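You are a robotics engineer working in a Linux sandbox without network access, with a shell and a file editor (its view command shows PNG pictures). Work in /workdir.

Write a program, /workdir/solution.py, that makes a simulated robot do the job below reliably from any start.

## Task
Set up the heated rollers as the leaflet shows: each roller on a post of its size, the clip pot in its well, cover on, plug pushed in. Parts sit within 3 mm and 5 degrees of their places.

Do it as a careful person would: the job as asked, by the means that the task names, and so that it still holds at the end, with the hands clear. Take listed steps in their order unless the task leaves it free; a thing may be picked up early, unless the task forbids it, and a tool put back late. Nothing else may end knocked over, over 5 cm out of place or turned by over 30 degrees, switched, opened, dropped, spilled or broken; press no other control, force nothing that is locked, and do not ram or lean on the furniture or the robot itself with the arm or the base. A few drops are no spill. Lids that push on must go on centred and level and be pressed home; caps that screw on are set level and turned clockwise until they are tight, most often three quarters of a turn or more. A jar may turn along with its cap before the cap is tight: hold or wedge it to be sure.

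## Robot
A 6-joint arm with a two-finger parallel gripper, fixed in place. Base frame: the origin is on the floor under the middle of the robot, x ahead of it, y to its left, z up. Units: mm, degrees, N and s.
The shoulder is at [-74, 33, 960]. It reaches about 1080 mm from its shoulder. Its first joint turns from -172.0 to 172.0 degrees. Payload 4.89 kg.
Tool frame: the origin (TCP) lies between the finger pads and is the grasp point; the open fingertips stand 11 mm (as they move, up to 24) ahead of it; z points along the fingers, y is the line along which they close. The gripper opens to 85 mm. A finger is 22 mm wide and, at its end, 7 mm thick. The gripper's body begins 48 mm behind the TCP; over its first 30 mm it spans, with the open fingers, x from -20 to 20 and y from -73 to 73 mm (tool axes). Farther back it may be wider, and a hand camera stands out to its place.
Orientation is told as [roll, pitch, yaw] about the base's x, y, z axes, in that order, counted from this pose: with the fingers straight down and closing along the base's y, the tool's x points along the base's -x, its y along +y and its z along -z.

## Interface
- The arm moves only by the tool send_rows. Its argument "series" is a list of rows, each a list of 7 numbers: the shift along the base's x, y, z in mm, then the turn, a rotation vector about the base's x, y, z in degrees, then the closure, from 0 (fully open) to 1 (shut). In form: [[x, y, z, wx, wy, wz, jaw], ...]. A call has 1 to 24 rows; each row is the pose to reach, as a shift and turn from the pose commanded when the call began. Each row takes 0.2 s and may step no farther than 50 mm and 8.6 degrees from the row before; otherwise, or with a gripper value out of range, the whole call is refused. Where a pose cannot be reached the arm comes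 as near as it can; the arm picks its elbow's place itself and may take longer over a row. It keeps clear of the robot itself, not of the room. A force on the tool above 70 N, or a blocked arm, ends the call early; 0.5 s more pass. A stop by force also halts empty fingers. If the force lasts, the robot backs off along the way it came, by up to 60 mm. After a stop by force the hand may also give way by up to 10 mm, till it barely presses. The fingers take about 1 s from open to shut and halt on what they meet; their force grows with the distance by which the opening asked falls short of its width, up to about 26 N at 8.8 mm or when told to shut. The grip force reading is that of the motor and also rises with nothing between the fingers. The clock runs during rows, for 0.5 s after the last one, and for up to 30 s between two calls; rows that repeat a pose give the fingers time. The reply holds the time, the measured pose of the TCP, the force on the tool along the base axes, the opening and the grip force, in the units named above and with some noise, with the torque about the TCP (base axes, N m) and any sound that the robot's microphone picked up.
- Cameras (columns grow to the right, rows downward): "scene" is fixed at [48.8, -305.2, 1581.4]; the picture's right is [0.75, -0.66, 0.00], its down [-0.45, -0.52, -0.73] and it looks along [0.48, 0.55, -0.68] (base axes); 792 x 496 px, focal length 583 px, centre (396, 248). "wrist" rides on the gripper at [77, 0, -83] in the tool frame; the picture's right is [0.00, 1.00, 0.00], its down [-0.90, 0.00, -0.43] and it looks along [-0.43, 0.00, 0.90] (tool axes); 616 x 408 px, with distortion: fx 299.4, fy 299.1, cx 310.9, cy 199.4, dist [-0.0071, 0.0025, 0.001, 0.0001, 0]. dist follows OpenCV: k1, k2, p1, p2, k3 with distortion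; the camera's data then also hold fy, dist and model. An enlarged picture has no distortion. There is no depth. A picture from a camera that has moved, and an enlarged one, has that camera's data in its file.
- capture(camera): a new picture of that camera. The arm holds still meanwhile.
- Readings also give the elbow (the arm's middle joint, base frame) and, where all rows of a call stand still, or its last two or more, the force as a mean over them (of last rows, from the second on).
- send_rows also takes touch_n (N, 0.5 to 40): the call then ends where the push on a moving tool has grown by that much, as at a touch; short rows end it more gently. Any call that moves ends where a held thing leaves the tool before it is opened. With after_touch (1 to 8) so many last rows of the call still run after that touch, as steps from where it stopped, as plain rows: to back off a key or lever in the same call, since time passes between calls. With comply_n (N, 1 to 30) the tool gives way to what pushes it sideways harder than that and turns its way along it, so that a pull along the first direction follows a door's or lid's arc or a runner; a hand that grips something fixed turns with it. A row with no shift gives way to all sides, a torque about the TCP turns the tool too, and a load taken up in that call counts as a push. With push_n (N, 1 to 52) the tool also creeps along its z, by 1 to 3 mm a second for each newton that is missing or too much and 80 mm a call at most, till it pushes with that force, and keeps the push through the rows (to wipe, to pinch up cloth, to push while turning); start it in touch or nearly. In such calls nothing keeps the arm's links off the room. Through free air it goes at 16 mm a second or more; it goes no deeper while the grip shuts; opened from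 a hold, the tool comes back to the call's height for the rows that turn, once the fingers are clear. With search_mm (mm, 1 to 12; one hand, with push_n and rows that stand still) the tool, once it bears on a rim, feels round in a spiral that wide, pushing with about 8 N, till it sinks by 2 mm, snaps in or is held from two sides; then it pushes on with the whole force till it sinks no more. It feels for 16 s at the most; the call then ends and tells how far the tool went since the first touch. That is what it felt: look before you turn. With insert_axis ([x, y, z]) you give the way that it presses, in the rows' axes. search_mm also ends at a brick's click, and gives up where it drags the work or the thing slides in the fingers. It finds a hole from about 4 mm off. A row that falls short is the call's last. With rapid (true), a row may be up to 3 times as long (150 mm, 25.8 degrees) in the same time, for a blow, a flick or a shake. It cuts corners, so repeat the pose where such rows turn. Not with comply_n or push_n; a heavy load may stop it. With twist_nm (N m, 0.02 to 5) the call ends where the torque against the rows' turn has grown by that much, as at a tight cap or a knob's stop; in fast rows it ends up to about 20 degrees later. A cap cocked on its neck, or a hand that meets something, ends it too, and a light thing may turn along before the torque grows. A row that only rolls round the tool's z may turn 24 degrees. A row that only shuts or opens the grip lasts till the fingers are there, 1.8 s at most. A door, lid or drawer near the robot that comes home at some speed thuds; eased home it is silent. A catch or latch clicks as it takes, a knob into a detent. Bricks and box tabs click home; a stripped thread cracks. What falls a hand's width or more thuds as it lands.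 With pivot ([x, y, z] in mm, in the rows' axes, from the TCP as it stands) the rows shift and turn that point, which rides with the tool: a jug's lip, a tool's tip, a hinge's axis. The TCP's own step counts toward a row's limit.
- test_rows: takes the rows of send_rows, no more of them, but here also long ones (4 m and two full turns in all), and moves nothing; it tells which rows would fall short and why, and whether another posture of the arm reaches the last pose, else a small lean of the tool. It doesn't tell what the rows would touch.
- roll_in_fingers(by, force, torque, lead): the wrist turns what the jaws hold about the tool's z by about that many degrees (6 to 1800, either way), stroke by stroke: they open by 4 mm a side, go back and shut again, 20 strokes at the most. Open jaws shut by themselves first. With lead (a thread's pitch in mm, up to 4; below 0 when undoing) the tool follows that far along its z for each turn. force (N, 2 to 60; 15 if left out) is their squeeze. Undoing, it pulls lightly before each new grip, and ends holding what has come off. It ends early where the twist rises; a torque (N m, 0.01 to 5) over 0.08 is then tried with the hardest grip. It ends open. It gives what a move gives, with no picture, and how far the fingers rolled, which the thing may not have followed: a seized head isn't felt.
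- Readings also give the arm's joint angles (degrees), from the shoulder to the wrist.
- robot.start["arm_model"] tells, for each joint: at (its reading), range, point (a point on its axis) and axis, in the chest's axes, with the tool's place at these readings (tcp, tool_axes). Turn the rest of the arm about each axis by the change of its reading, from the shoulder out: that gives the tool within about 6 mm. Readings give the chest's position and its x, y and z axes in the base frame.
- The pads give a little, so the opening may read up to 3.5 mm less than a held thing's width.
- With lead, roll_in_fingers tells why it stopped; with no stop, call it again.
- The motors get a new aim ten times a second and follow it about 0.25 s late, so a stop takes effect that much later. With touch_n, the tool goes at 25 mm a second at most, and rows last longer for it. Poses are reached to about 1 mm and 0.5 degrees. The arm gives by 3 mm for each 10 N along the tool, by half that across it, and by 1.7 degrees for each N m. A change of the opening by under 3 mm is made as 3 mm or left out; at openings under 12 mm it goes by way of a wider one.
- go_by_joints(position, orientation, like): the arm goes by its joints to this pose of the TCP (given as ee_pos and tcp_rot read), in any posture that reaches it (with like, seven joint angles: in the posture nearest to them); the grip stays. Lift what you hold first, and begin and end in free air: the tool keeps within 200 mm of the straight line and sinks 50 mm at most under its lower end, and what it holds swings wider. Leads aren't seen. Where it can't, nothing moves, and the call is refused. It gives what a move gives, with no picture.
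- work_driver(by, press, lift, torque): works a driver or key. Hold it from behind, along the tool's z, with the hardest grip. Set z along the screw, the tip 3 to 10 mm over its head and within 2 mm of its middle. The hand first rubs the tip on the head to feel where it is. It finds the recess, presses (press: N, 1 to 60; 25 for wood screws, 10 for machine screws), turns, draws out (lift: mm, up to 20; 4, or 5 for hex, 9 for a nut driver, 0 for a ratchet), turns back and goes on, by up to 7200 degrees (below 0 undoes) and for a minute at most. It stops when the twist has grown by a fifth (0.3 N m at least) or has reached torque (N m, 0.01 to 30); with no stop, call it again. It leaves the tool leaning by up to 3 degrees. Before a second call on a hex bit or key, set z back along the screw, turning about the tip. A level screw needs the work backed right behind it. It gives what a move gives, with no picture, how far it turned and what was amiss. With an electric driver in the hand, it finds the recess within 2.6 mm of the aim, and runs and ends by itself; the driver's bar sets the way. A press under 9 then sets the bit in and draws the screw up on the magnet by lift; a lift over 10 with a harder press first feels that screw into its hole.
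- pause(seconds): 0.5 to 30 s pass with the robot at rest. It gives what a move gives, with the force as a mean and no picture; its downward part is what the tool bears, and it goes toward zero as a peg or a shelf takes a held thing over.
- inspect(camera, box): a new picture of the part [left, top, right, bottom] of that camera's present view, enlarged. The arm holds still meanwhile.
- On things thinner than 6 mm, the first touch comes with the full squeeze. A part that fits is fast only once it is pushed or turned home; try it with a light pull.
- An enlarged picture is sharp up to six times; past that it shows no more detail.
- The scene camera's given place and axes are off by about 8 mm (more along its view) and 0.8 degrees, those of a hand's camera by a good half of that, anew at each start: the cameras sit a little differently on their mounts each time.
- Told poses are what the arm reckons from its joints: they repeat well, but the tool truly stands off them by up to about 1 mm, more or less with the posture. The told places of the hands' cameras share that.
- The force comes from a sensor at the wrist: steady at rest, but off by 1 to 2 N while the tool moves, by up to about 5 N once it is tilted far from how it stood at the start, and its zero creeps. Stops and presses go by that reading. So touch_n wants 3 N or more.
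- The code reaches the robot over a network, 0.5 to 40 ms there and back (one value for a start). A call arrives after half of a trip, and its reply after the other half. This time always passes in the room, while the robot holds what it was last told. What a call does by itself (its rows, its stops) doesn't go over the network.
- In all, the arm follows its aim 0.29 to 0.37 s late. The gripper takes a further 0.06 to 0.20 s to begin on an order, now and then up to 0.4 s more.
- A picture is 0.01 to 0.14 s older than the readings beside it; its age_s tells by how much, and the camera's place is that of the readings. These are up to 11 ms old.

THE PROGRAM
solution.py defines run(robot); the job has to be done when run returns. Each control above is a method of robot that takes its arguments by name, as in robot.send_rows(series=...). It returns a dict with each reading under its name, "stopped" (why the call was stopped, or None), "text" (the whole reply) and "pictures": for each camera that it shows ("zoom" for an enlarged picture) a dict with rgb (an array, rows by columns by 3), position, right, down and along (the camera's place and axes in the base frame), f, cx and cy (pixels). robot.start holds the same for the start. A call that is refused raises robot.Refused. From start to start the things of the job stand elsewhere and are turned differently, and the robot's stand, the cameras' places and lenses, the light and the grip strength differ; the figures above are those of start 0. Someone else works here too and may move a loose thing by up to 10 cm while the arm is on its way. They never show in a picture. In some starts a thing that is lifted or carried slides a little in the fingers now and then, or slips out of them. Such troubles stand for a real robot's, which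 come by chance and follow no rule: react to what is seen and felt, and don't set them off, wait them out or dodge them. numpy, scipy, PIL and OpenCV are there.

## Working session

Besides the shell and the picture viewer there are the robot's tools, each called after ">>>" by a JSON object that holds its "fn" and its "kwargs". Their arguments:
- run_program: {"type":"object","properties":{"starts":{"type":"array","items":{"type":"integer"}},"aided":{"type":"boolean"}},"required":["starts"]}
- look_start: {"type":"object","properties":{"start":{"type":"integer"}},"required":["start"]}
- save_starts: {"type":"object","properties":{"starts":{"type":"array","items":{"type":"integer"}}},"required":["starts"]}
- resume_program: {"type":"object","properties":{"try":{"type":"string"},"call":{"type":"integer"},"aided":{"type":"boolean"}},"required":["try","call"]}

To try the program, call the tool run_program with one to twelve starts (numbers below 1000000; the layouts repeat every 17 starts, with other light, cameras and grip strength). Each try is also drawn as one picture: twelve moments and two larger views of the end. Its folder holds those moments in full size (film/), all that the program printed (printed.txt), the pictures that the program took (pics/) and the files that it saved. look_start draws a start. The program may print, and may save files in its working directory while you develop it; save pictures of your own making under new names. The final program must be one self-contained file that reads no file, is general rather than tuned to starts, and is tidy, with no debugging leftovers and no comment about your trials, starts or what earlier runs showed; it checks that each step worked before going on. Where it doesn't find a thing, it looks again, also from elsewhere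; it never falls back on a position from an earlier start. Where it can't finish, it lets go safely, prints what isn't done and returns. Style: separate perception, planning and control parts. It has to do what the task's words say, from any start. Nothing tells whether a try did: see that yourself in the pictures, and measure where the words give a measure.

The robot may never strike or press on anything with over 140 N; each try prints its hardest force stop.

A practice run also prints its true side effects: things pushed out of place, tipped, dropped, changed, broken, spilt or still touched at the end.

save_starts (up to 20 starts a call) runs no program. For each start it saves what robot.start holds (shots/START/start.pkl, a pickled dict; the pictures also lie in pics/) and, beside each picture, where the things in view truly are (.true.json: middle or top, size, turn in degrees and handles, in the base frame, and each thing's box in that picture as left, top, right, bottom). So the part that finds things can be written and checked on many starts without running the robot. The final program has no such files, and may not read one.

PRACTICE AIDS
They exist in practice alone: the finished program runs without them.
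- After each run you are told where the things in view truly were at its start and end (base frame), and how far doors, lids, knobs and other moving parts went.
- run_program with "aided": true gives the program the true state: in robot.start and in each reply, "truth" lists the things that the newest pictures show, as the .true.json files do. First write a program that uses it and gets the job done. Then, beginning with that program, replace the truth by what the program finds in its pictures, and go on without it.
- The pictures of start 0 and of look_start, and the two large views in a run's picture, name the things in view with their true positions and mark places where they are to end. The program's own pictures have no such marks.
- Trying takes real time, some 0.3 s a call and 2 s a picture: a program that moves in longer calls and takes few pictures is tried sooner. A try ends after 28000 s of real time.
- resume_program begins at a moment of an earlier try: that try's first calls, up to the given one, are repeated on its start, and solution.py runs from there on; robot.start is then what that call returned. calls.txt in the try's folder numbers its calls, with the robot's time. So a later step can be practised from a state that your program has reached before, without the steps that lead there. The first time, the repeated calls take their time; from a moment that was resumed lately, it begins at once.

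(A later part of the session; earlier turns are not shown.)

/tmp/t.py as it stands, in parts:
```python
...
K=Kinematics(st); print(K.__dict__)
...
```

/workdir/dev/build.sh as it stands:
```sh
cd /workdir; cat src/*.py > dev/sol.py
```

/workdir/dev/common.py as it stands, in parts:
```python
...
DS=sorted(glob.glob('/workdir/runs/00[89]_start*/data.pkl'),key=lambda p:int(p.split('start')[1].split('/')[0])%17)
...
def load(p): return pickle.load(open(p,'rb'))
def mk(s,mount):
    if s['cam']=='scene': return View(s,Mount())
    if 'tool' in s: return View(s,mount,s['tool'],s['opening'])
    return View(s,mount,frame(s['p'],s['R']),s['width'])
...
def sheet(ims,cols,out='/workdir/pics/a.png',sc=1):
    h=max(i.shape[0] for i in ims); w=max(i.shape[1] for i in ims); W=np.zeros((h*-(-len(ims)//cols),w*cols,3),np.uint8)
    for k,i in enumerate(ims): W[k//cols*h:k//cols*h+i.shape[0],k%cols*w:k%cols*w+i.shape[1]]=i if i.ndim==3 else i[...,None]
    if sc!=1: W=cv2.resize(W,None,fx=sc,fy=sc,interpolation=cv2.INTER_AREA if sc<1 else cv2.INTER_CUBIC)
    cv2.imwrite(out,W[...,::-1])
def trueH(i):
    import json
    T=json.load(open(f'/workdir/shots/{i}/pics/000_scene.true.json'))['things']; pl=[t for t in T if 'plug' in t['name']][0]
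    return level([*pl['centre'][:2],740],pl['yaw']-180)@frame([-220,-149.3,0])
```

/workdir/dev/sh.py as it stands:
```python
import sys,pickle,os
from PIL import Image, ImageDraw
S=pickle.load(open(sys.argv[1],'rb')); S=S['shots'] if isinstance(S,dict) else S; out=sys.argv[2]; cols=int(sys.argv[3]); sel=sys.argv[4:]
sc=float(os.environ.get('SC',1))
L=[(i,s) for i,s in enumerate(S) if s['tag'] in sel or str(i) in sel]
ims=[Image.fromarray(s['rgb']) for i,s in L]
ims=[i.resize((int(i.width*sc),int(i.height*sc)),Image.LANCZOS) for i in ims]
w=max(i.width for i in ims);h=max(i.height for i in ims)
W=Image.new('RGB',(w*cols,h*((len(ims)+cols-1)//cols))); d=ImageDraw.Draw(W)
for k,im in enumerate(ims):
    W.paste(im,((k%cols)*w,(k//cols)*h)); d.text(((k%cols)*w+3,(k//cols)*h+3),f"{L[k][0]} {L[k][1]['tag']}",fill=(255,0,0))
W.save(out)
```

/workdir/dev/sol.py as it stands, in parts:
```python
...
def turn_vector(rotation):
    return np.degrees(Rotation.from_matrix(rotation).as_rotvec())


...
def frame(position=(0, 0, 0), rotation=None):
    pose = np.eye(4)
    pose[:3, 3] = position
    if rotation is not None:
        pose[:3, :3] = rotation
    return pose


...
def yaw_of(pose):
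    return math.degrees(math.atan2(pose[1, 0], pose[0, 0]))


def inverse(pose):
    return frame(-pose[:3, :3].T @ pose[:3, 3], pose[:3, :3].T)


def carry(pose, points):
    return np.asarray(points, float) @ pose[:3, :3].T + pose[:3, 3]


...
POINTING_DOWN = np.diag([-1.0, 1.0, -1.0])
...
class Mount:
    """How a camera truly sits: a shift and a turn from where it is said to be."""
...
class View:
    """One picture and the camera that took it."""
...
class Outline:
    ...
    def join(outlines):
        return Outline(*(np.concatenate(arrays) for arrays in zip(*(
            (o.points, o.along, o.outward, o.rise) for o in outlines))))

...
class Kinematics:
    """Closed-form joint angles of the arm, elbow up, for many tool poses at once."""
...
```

```bash
cd /workdir && cat > dev/t_lay.py <<'E'
from common import *
import json
for i in range(17):
    T=json.load(open(f'/workdir/shots/{i}/pics/000_scene.true.json'))['things']; H=trueH(i); Hi=inverse(H)
    s=pickle.load(open(f'../shots/{i}/start.pkl','rb')); K=Kinematics(s)
    print('---',i,'H',H[:2,3].round(),round(yaw_of(H)),'base in H',carry(Hi,K.origin)[:2].round(),'origin',K.origin.round(),'start',carry(Hi,s['ee_pos']).round())
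    print('   ',' '.join(f"{t['name'][0]}({carry(Hi,t['centre'])[0]:.0f},{carry(Hi,t['centre'])[1]:.0f}{',t%d'%t['tilt'] if t['tilt'] else ''})" for t in T if 'hair' in t['name'] or 'pot' in t['name']))
E
cd dev && python3 t_lay.py
```

```text
--- 0 H [555. 310.] -90 base in H [ 310. -495.] origin [ 60.  -0. 960.] start [-240. -497.  293.]
    l(-438,39) l(-348,77) l(-281,-55) l(-267,28) m(-385,-175) m(-199,17) m(-202,90) m(-348,11) s(-348,-55) s(-187,-45) s(-357,214,t90) s(-281,77) c(-211,153)
--- 1 H [605.  10.] -90 base in H [  10. -545.] origin [ 60.   0. 960.] start [-523. -251.  327.]
    l(-443,111) l(-348,77) l(-281,-55) l(-281,11) m(-402,-153) m(-214,11) m(-214,77) m(-348,11) s(-331,-78) s(-214,-55) s(-331,135) s(-281,77) c(-190,137)
--- 2 H [655.  60.] -90 base in H [  60. -595.] origin [ 60.   0. 960.] start [-109. -120.  373.]
    l(-446,9) l(-348,77) l(-282,-55) l(-247,6) m(-409,-172) m(-168,23,t23) m(-183,91) m(-348,11) s(-348,-55) s(-214,-55) s(-395,41) s(-251,72) c(-336,165)
--- 3 H [555. 310.] -90 base in H [ 310. -495.] origin [ 60.   0. 960.] start [-113. -412.  312.]
    l(-218,146) l(-348,77) l(-281,-55) l(-281,11) m(-423,-146) m(-214,11) m(-251,92) m(-348,11) s(-348,-55) s(-214,-55) s(-442,61) s(-163,-1,t18) c(-286,150)
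--- 4 H [554. 310.] -90 base in H [ 310. -494.] origin [ 60.  -0. 960.] start [-210. -270.  332.]
    l(-426,99) l(-349,78) l(-301,-52) l(-282,12) m(-397,-152) m(-215,12) m(-215,78) m(-349,12) s(-349,-54) s(-188,-50) s(-418,153) s(-299,81) c(-191,216,t49)
--- 5 H [555. 160.] -90 base in H [ 160. -495.] origin [ 60.   0. 960.] start [-280. -346.  307.]
    l(-411,21) l(-348,77) l(-281,-55) l(-281,11) m(-411,-240) m(-214,11) m(-214,77) m(-348,11) s(-348,-55) s(-229,-62) s(-410,136) s(-277,100) c(-331,149)
--- 6 H [555. 160.] -90 base in H [ 160. -495.] origin [ 60.  -0. 960.] start [193. -38. 268.]
    l(-401,133) l(-324,89) l(-273,-57) l(-273,9) m(-424,-80) m(-206,9) m(-219,70) m(-340,10) s(-340,-56) s(-206,-57) s(-395,8) s(-272,75) c(-180,196,t15)
--- 7 H [ 605. -490.] -90 base in H [-490. -545.] origin [ 60.   0. 960.] start [-290. -222.  304.]
    l(-418,64) l(-349,77) l(-295,-67) l(-282,11) m(-385,-138) m(-168,-2,t22) m(-198,102) m(-228,-5) s(-337,5) s(-214,-75) s(-440,144) s(-164,-46,t20) c(-290,145)
--- 8 H [555. 210.] -90 base in H [ 210. -495.] origin [ 60.  -0. 960.] start [-272. -352.  270.]
    l(-323,176) l(-348,77) l(-281,-55) l(-281,11) m(-429,-119) m(-190,-6) m(-182,77) m(-348,11) s(-330,-56) s(-202,-65) s(-224,154) s(-281,77) c(-503,149,t89)
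--- 9 H [605.  10.] -90 base in H [  10. -545.] origin [ 60.   0. 960.] start [-229. -214.  280.]
    l(-432,160) l(-343,103) l(-284,-65) l(-282,11) m(-399,-234) m(-215,11) m(-202,87) m(-349,11) s(-349,-55) s(-215,-55) s(-487,76,t90) s(-267,62) c(-448,-59)
--- 10 H [554. 310.] -90 base in H [ 310. -494.] origin [ 60.   0. 960.] start [-39. -48. 301.]
    l(-391,145) l(-349,78) l(-282,-54) l(-301,8) m(-430,-56) m(-186,22) m(-215,78) m(-349,12) s(-349,-54) s(-207,-42) s(-313,130) s(-282,78) c(-164,192,t14)
--- 11 H [555. 210.] -90 base in H [ 210. -495.] origin [ 60.   0. 960.] start [-398. -365.  306.]
    l(-324,177) l(-348,77) l(-281,-55) l(-281,11) m(-415,-55) m(-214,11) m(-214,77) m(-348,11) s(-348,-55) s(-232,-49) s(-488,105,t90) s(-281,77) c(-195,141)
--- 12 H [562. 364.] -45 base in H [ -98. -612.] origin [ 60.  -0. 960.] start [  -2. -225.  281.]
    l(-429,35) l(-349,77) l(-320,-44) l(-269,16) m(-429,-53) m(-230,77) m(-167,78,t21) m(-348,11) s(-201,-15) s(-201,-112,t90) s(-344,127) s(-296,94) c(-431,161)
--- 13 H [605. 260.] -90 base in H [ 260. -544.] origin [ 60.   0. 960.] start [-262. -246.  294.]
    l(-430,178) l(-348,77) l(-282,-55) l(-281,11) m(-417,-18) m(-186,27) m(-191,91) m(-340,23) s(-344,-40) s(-163,-48,t18) s(-449,43) s(-246,61) c(-271,158)
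--- 14 H [655. 260.] -90 base in H [ 260. -595.] origin [ 60.   0. 960.] start [-170. -476.  281.]
    l(-490,129,t90) l(-332,71) l(-281,-55) l(-281,11) m(-420,-121,t90) m(-168,7,t23) m(-187,92) m(-348,11) s(-339,-49) s(-214,-55) s(-487,62,t90) s(-281,77) c(-309,152)
--- 15 H [604. 360.] -90 base in H [ 360. -544.] origin [ 60.   0. 960.] start [247. -71. 360.]
    l(-435,83) l(-349,69) l(-274,-59) l(-278,6) m(-416,-187) m(-211,10) m(-218,65) m(-345,3) s(-341,-63) s(-220,-47) s(-320,164) s(-282,72) c(-206,177)
--- 16 H [555. 360.] -90 base in H [ 360. -495.] origin [ 60.   0. 960.] start [-131. -445.  292.]
    l(-487,-27,t90) l(-344,61) l(-260,-115,t90) l(-281,11) m(-415,-137) m(-214,11) m(-214,77) m(-347,-4) s(-348,-55) s(-186,-52) s(-140,139,t90) s(-282,95) c(-369,165)
```

```bash
cd /workdir/dev && cat > t_cam.py <<'E'
from common import *
ims=[]
for i in range(17):
    s=pickle.load(open(f'../shots/{i}/start.pkl','rb')); v=View(s['pictures']['wrist'],Mount())
    T=frame(s['ee_pos'],Rotation.from_euler('xyz',s['tcp_rot'],degrees=True).as_matrix()@POINTING_DOWN); C=inverse(T)@v.told
    print(i,C[:3,3],C[:3,2],v.focal,v.size,v.centre)
    ims.append(s['pictures']['scene']['rgb'])
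sheet(ims[:16],4,sc=0.62)
E
python3 t_cam.py; python3 - <<'E'
import pickle
S=pickle.load(open('/workdir/runs/007_start0/shots.pkl','rb'))
print([(i,s['tag']) for i,s in enumerate(S)])
E
python3 sh.py ../runs/007_start0/shots.pkl ../pics/b.png 3 held pre placed
```

```text
0 [ 76.8   0.3 -82.7] [-0.43 -0.    0.9 ] [299.4 299.1] [616 408] [310.4 198.9]
1 [ 76.9   0.2 -83.1] [-0.43  0.    0.9 ] [299.4 299.1] [616 408] [310.4 198.9]
2 [ 77.     0.23 -83.2 ] [-0.43 -0.    0.9 ] [299.4 299.1] [616 408] [310.4 198.9]
3 [ 77.6    0.48 -82.9 ] [-0.43 -0.    0.9 ] [299.4 299.1] [616 408] [310.4 198.9]
4 [ 76.86  -0.17 -82.93] [-0.43 -0.    0.9 ] [299.4 299.1] [616 408] [310.4 198.9]
5 [ 77.   -0.5 -83. ] [-0.43  0.    0.9 ] [299.4 299.1] [616 408] [310.4 198.9]
6 [ 76.45   0.46 -83.07] [-0.43 -0.    0.9 ] [299.4 299.1] [616 408] [310.4 198.9]
7 [ 76.7    0.12 -82.8 ] [-0.43  0.    0.9 ] [299.4 299.1] [616 408] [310.4 198.9]
8 [ 76.8  -0.3 -82.8] [-0.43  0.    0.9 ] [299.4 299.1] [616 408] [310.4 198.9]
9 [ 76.8  -0.4 -82.6] [-0.43  0.    0.9 ] [299.4 299.1] [616 408] [310.4 198.9]
10 [ 76.5    0.03 -83.  ] [-0.43  0.    0.9 ] [299.4 299.1] [616 408] [310.4 198.9]
11 [ 77.3  -0.6 -83. ] [-0.43  0.    0.9 ] [299.4 299.1] [616 408] [310.4 198.9]
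12 [ 76.7   0.3 -83. ] [-0.43 -0.    0.9 ] [299.4 299.1] [616 408] [310.4 198.9]
13 [ 77.1  -0.1 -82.9] [-0.43  0.    0.9 ] [299.4 299.1] [616 408] [310.4 198.9]
14 [ 76.8   -0.65 -83.1 ] [-0.43  0.    0.9 ] [299.4 299.1] [616 408] [310.4 198.9]
15 [ 76.65   0.47 -82.93] [-0.43 -0.    0.9 ] [299.4 299.1] [616 408] [310.4 198.9]
16 [ 77.1  -0.3 -83.1] [-0.43 -0.    0.9 ] [299.4 299.1] [616 408] [310.4 198.9]
[(0, 'pre'), (1, 'pre'), (2, 'pre'), (3, 'pre'), (4, 'held'), (5, 'placed'), (6, 'pre'), (7, 'held'), (8, 'held'), (9, 'held'), (10, 'held'), (11, 'placed'), (12, 'pre'), (13, 'held'), (14, 'held'), (15, 'held'), (16, 'placed'), (17, 'placed')]
```

View /workdir/pics/a.png

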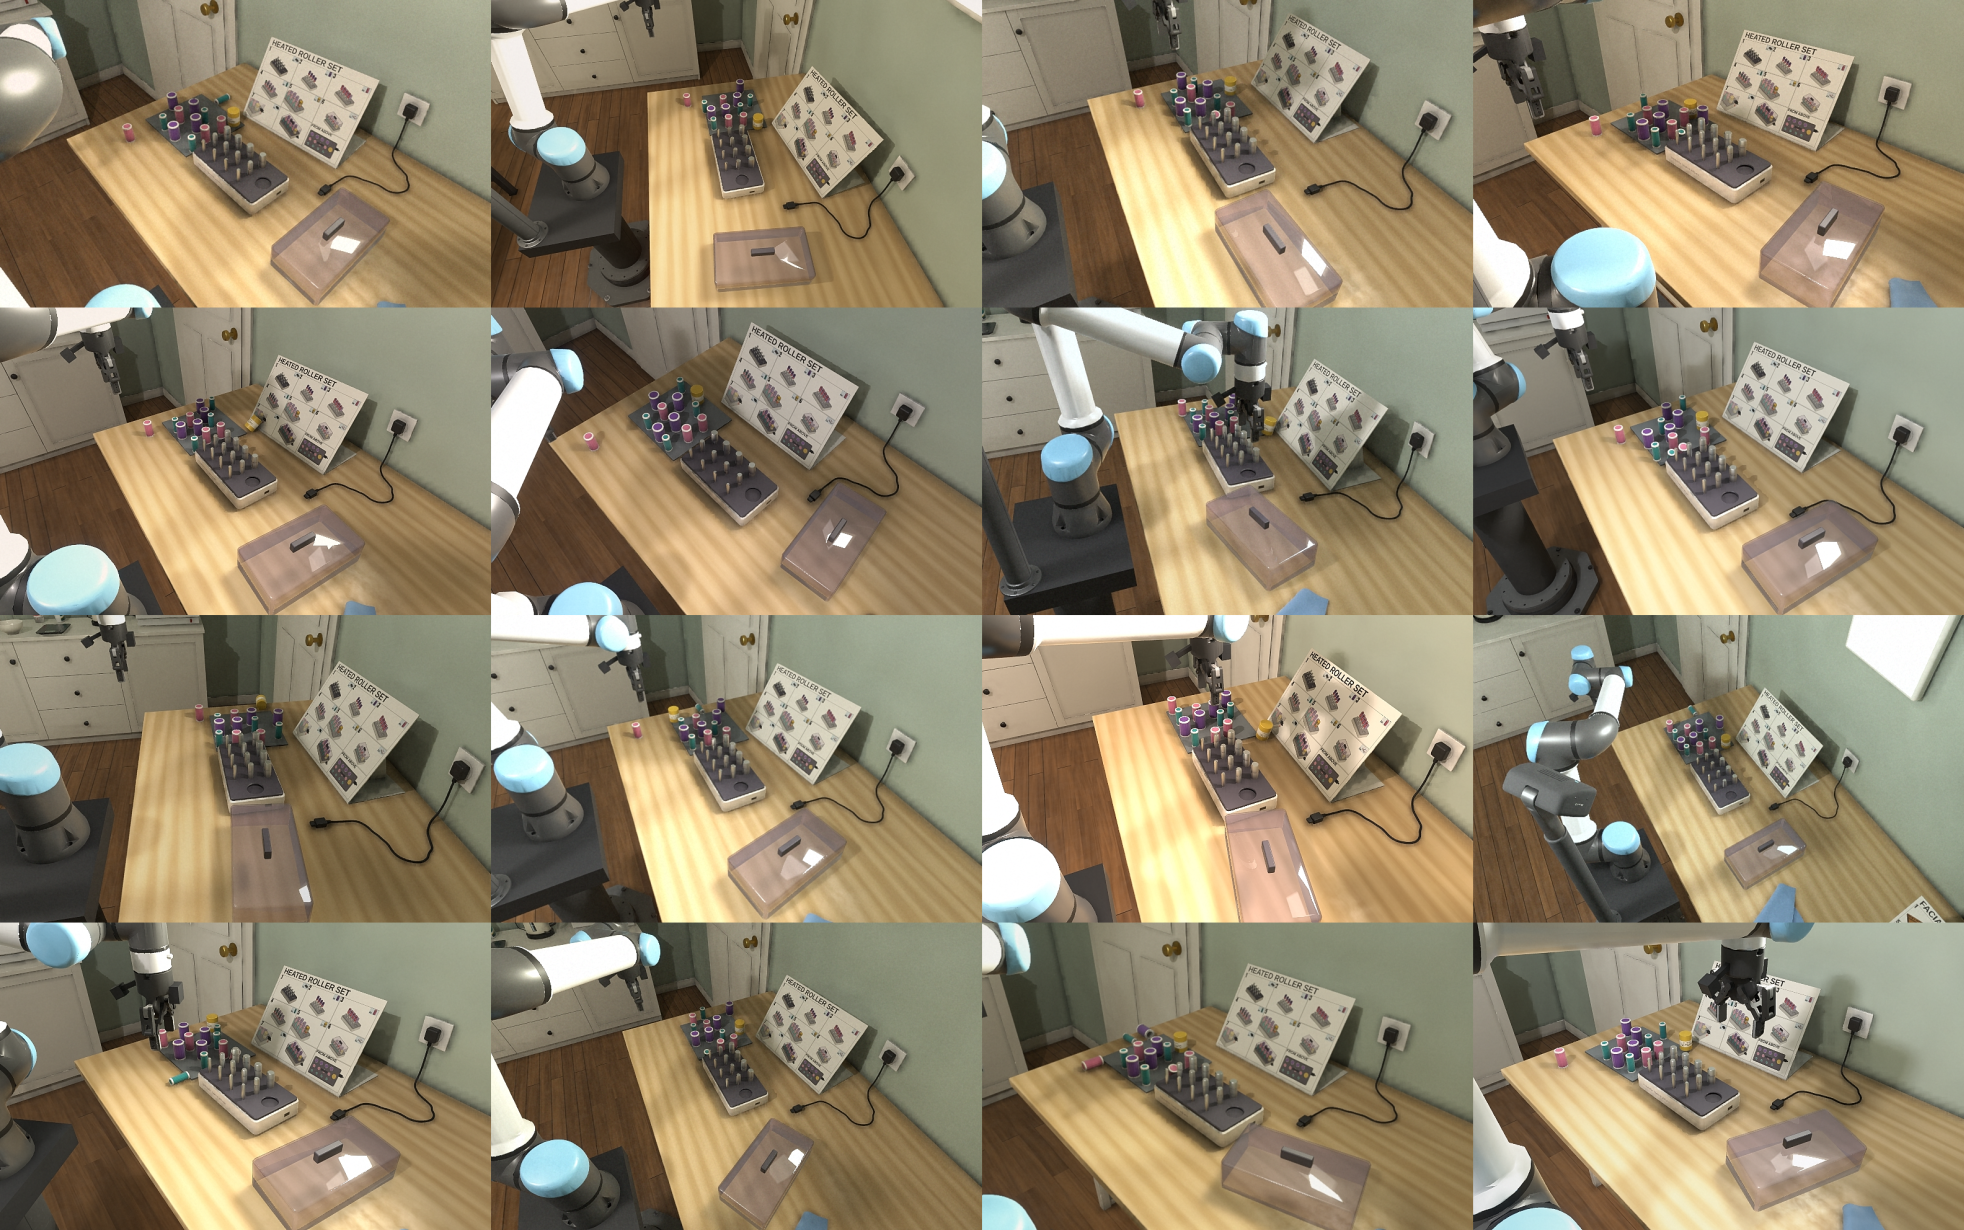

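View /workdir/pics/b.png

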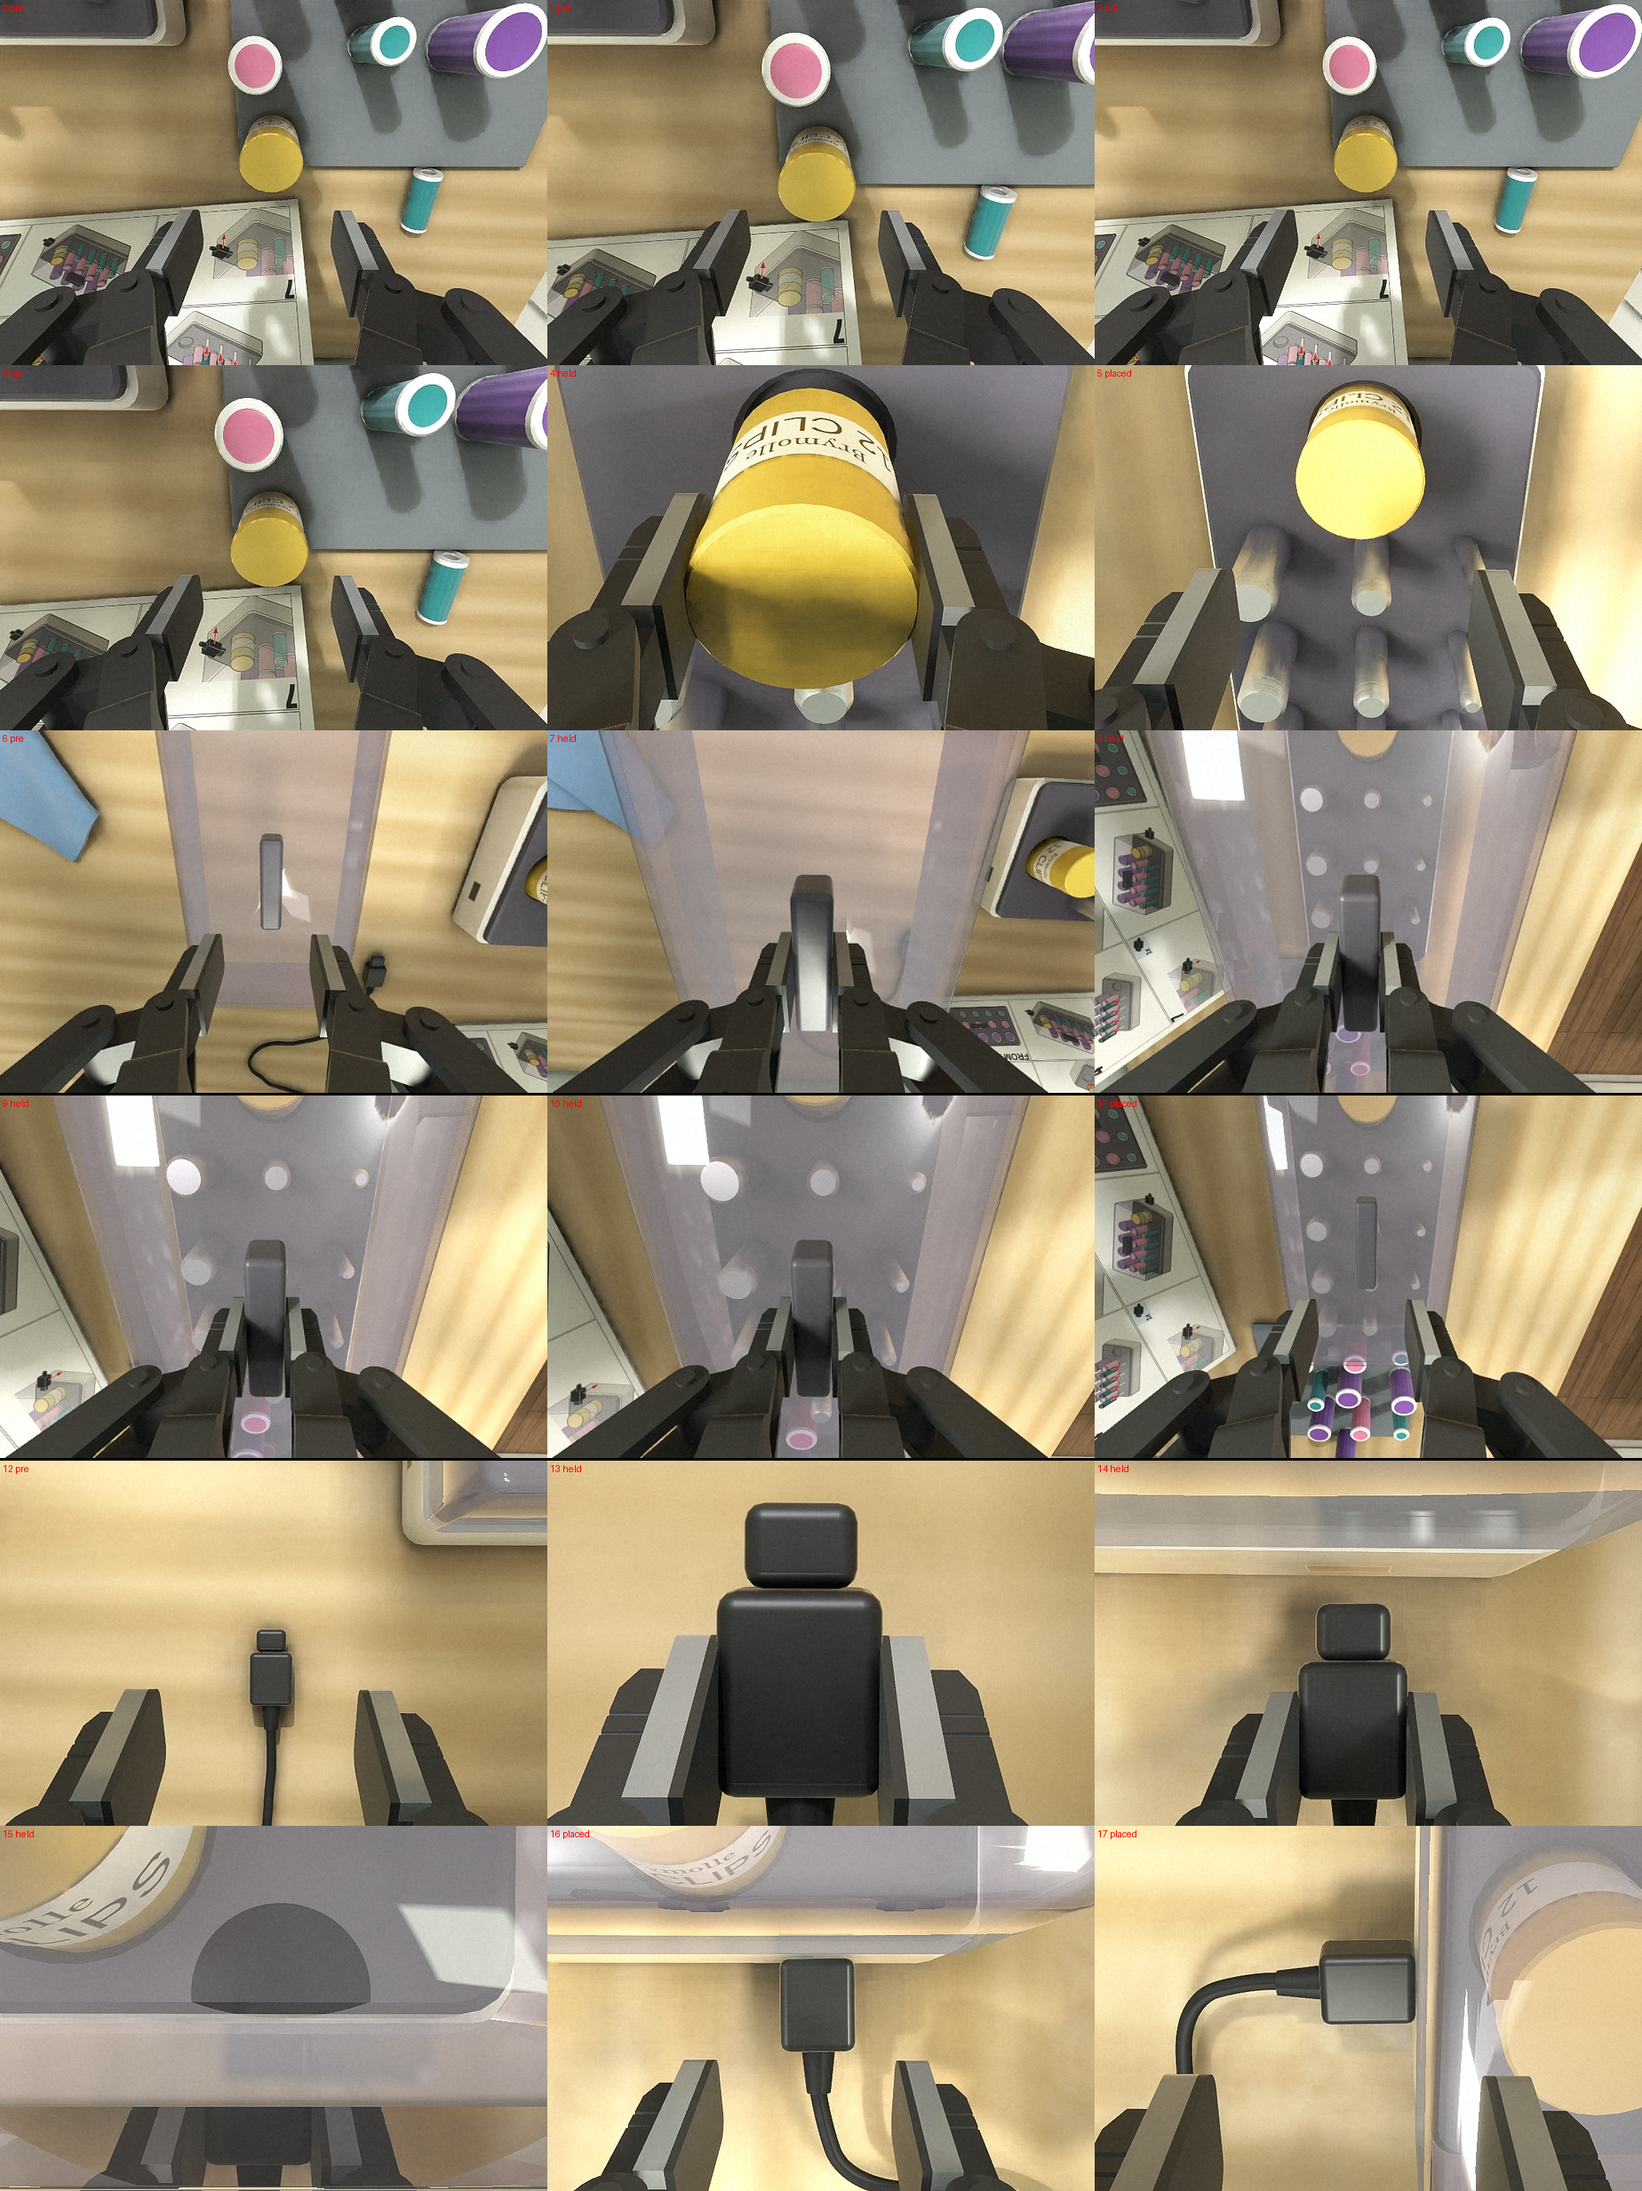

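```bash
cd /workdir/dev && cat > t_cam.py <<'E'
from common import *
for p in DS[:4]:
    D=load(p); L=[]
    for s in D['shots']:
        if s['cam']=='wrist':
            v=mk(s,Mount()); C=inverse(v.tool)@v.told; L.append([*C[:3,3],*turn_vector(C[:3,:3])])
    L=np.array(L); print(L.mean(0),L.std(0))
print({k:v for k,v in D['shots'][0].items() if k not in('rgb','truth','tool')})
print(D['start'].keys()); print(D['shots'][0]['truth'][:2])
E
python3 t_cam.py; python3 --version; cat ../runs/009_start34/calls.txt | head -12
```

```text
[ 76.9   -0.33 -82.95 -19.99 -20.04  88.39] [0.19 0.17 0.16 0.03 0.05 0.02]
[ 76.64  -0.19 -83.01 -19.92 -20.    88.32] [0.17 0.12 0.21 0.05 0.06 0.04]
[ 77.05  -0.03 -82.92 -19.95 -19.97  88.39] [0.24 0.25 0.11 0.08 0.07 0.03]
[ 76.98  -0.14 -82.95 -20.02 -20.    88.31] [0.31 0.25 0.19 0.04 0.06 0.02]
{'position': array([ 439.2,  310.5, 1119.4]), 'right': array([-0.,  1., -0.]), 'down': array([0.94, 0.  , 0.35]), 'along': array([ 0.35, -0.  , -0.94]), 'f': 299.4, 'cx': 310.9, 'cy': 199.4, 'fy': 299.1, 'dist': array([-0.01,  0.  ,  0.  ,  0.  ,  0.  ]), 'model': 'radial', 'age_s': 0.037, 'tag': 'h0', 'opening': 85.0, 'cam': 'wrist'}
dict_keys(['stopped', 'text', 'time', 'ee_pos', 'tcp_rot', 'force', 'ft_torque', 'gripper_width', 'grip_force', 'joint angles', 'elbow', 'chest position', 'chest axes', 'truth', 'pictures', 'arm_model'])
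[{'name': 'large hair roller', 'centre': [701.0, 528.0, 779.0], 'size': [38.0, 38.0, 62.0], 'yaw': 11.0, 'tilt': 0, 'foot_top_z': [748.0, 810.0]}, {'name': 'large hair roller', 'centre': [632.0, 658.0, 779.0], 'size': [38.0, 38.0, 62.0], 'yaw': -90.0, 'tilt': 0, 'foot_top_z': [748.0, 810.0]}]
Python 3.13.15
1 3.3 s send_rows
2 3.3 s capture
3 6.6 s send_rows
4 6.6 s capture
5 11.6 s send_rows
6 12.6 s send_rows
7 12.6 s capture
8 16.1 s send_rows
9 16.2 s capture
10 19.1 s send_rows
11 19.1 s capture
12 23.8 s send_rows
```

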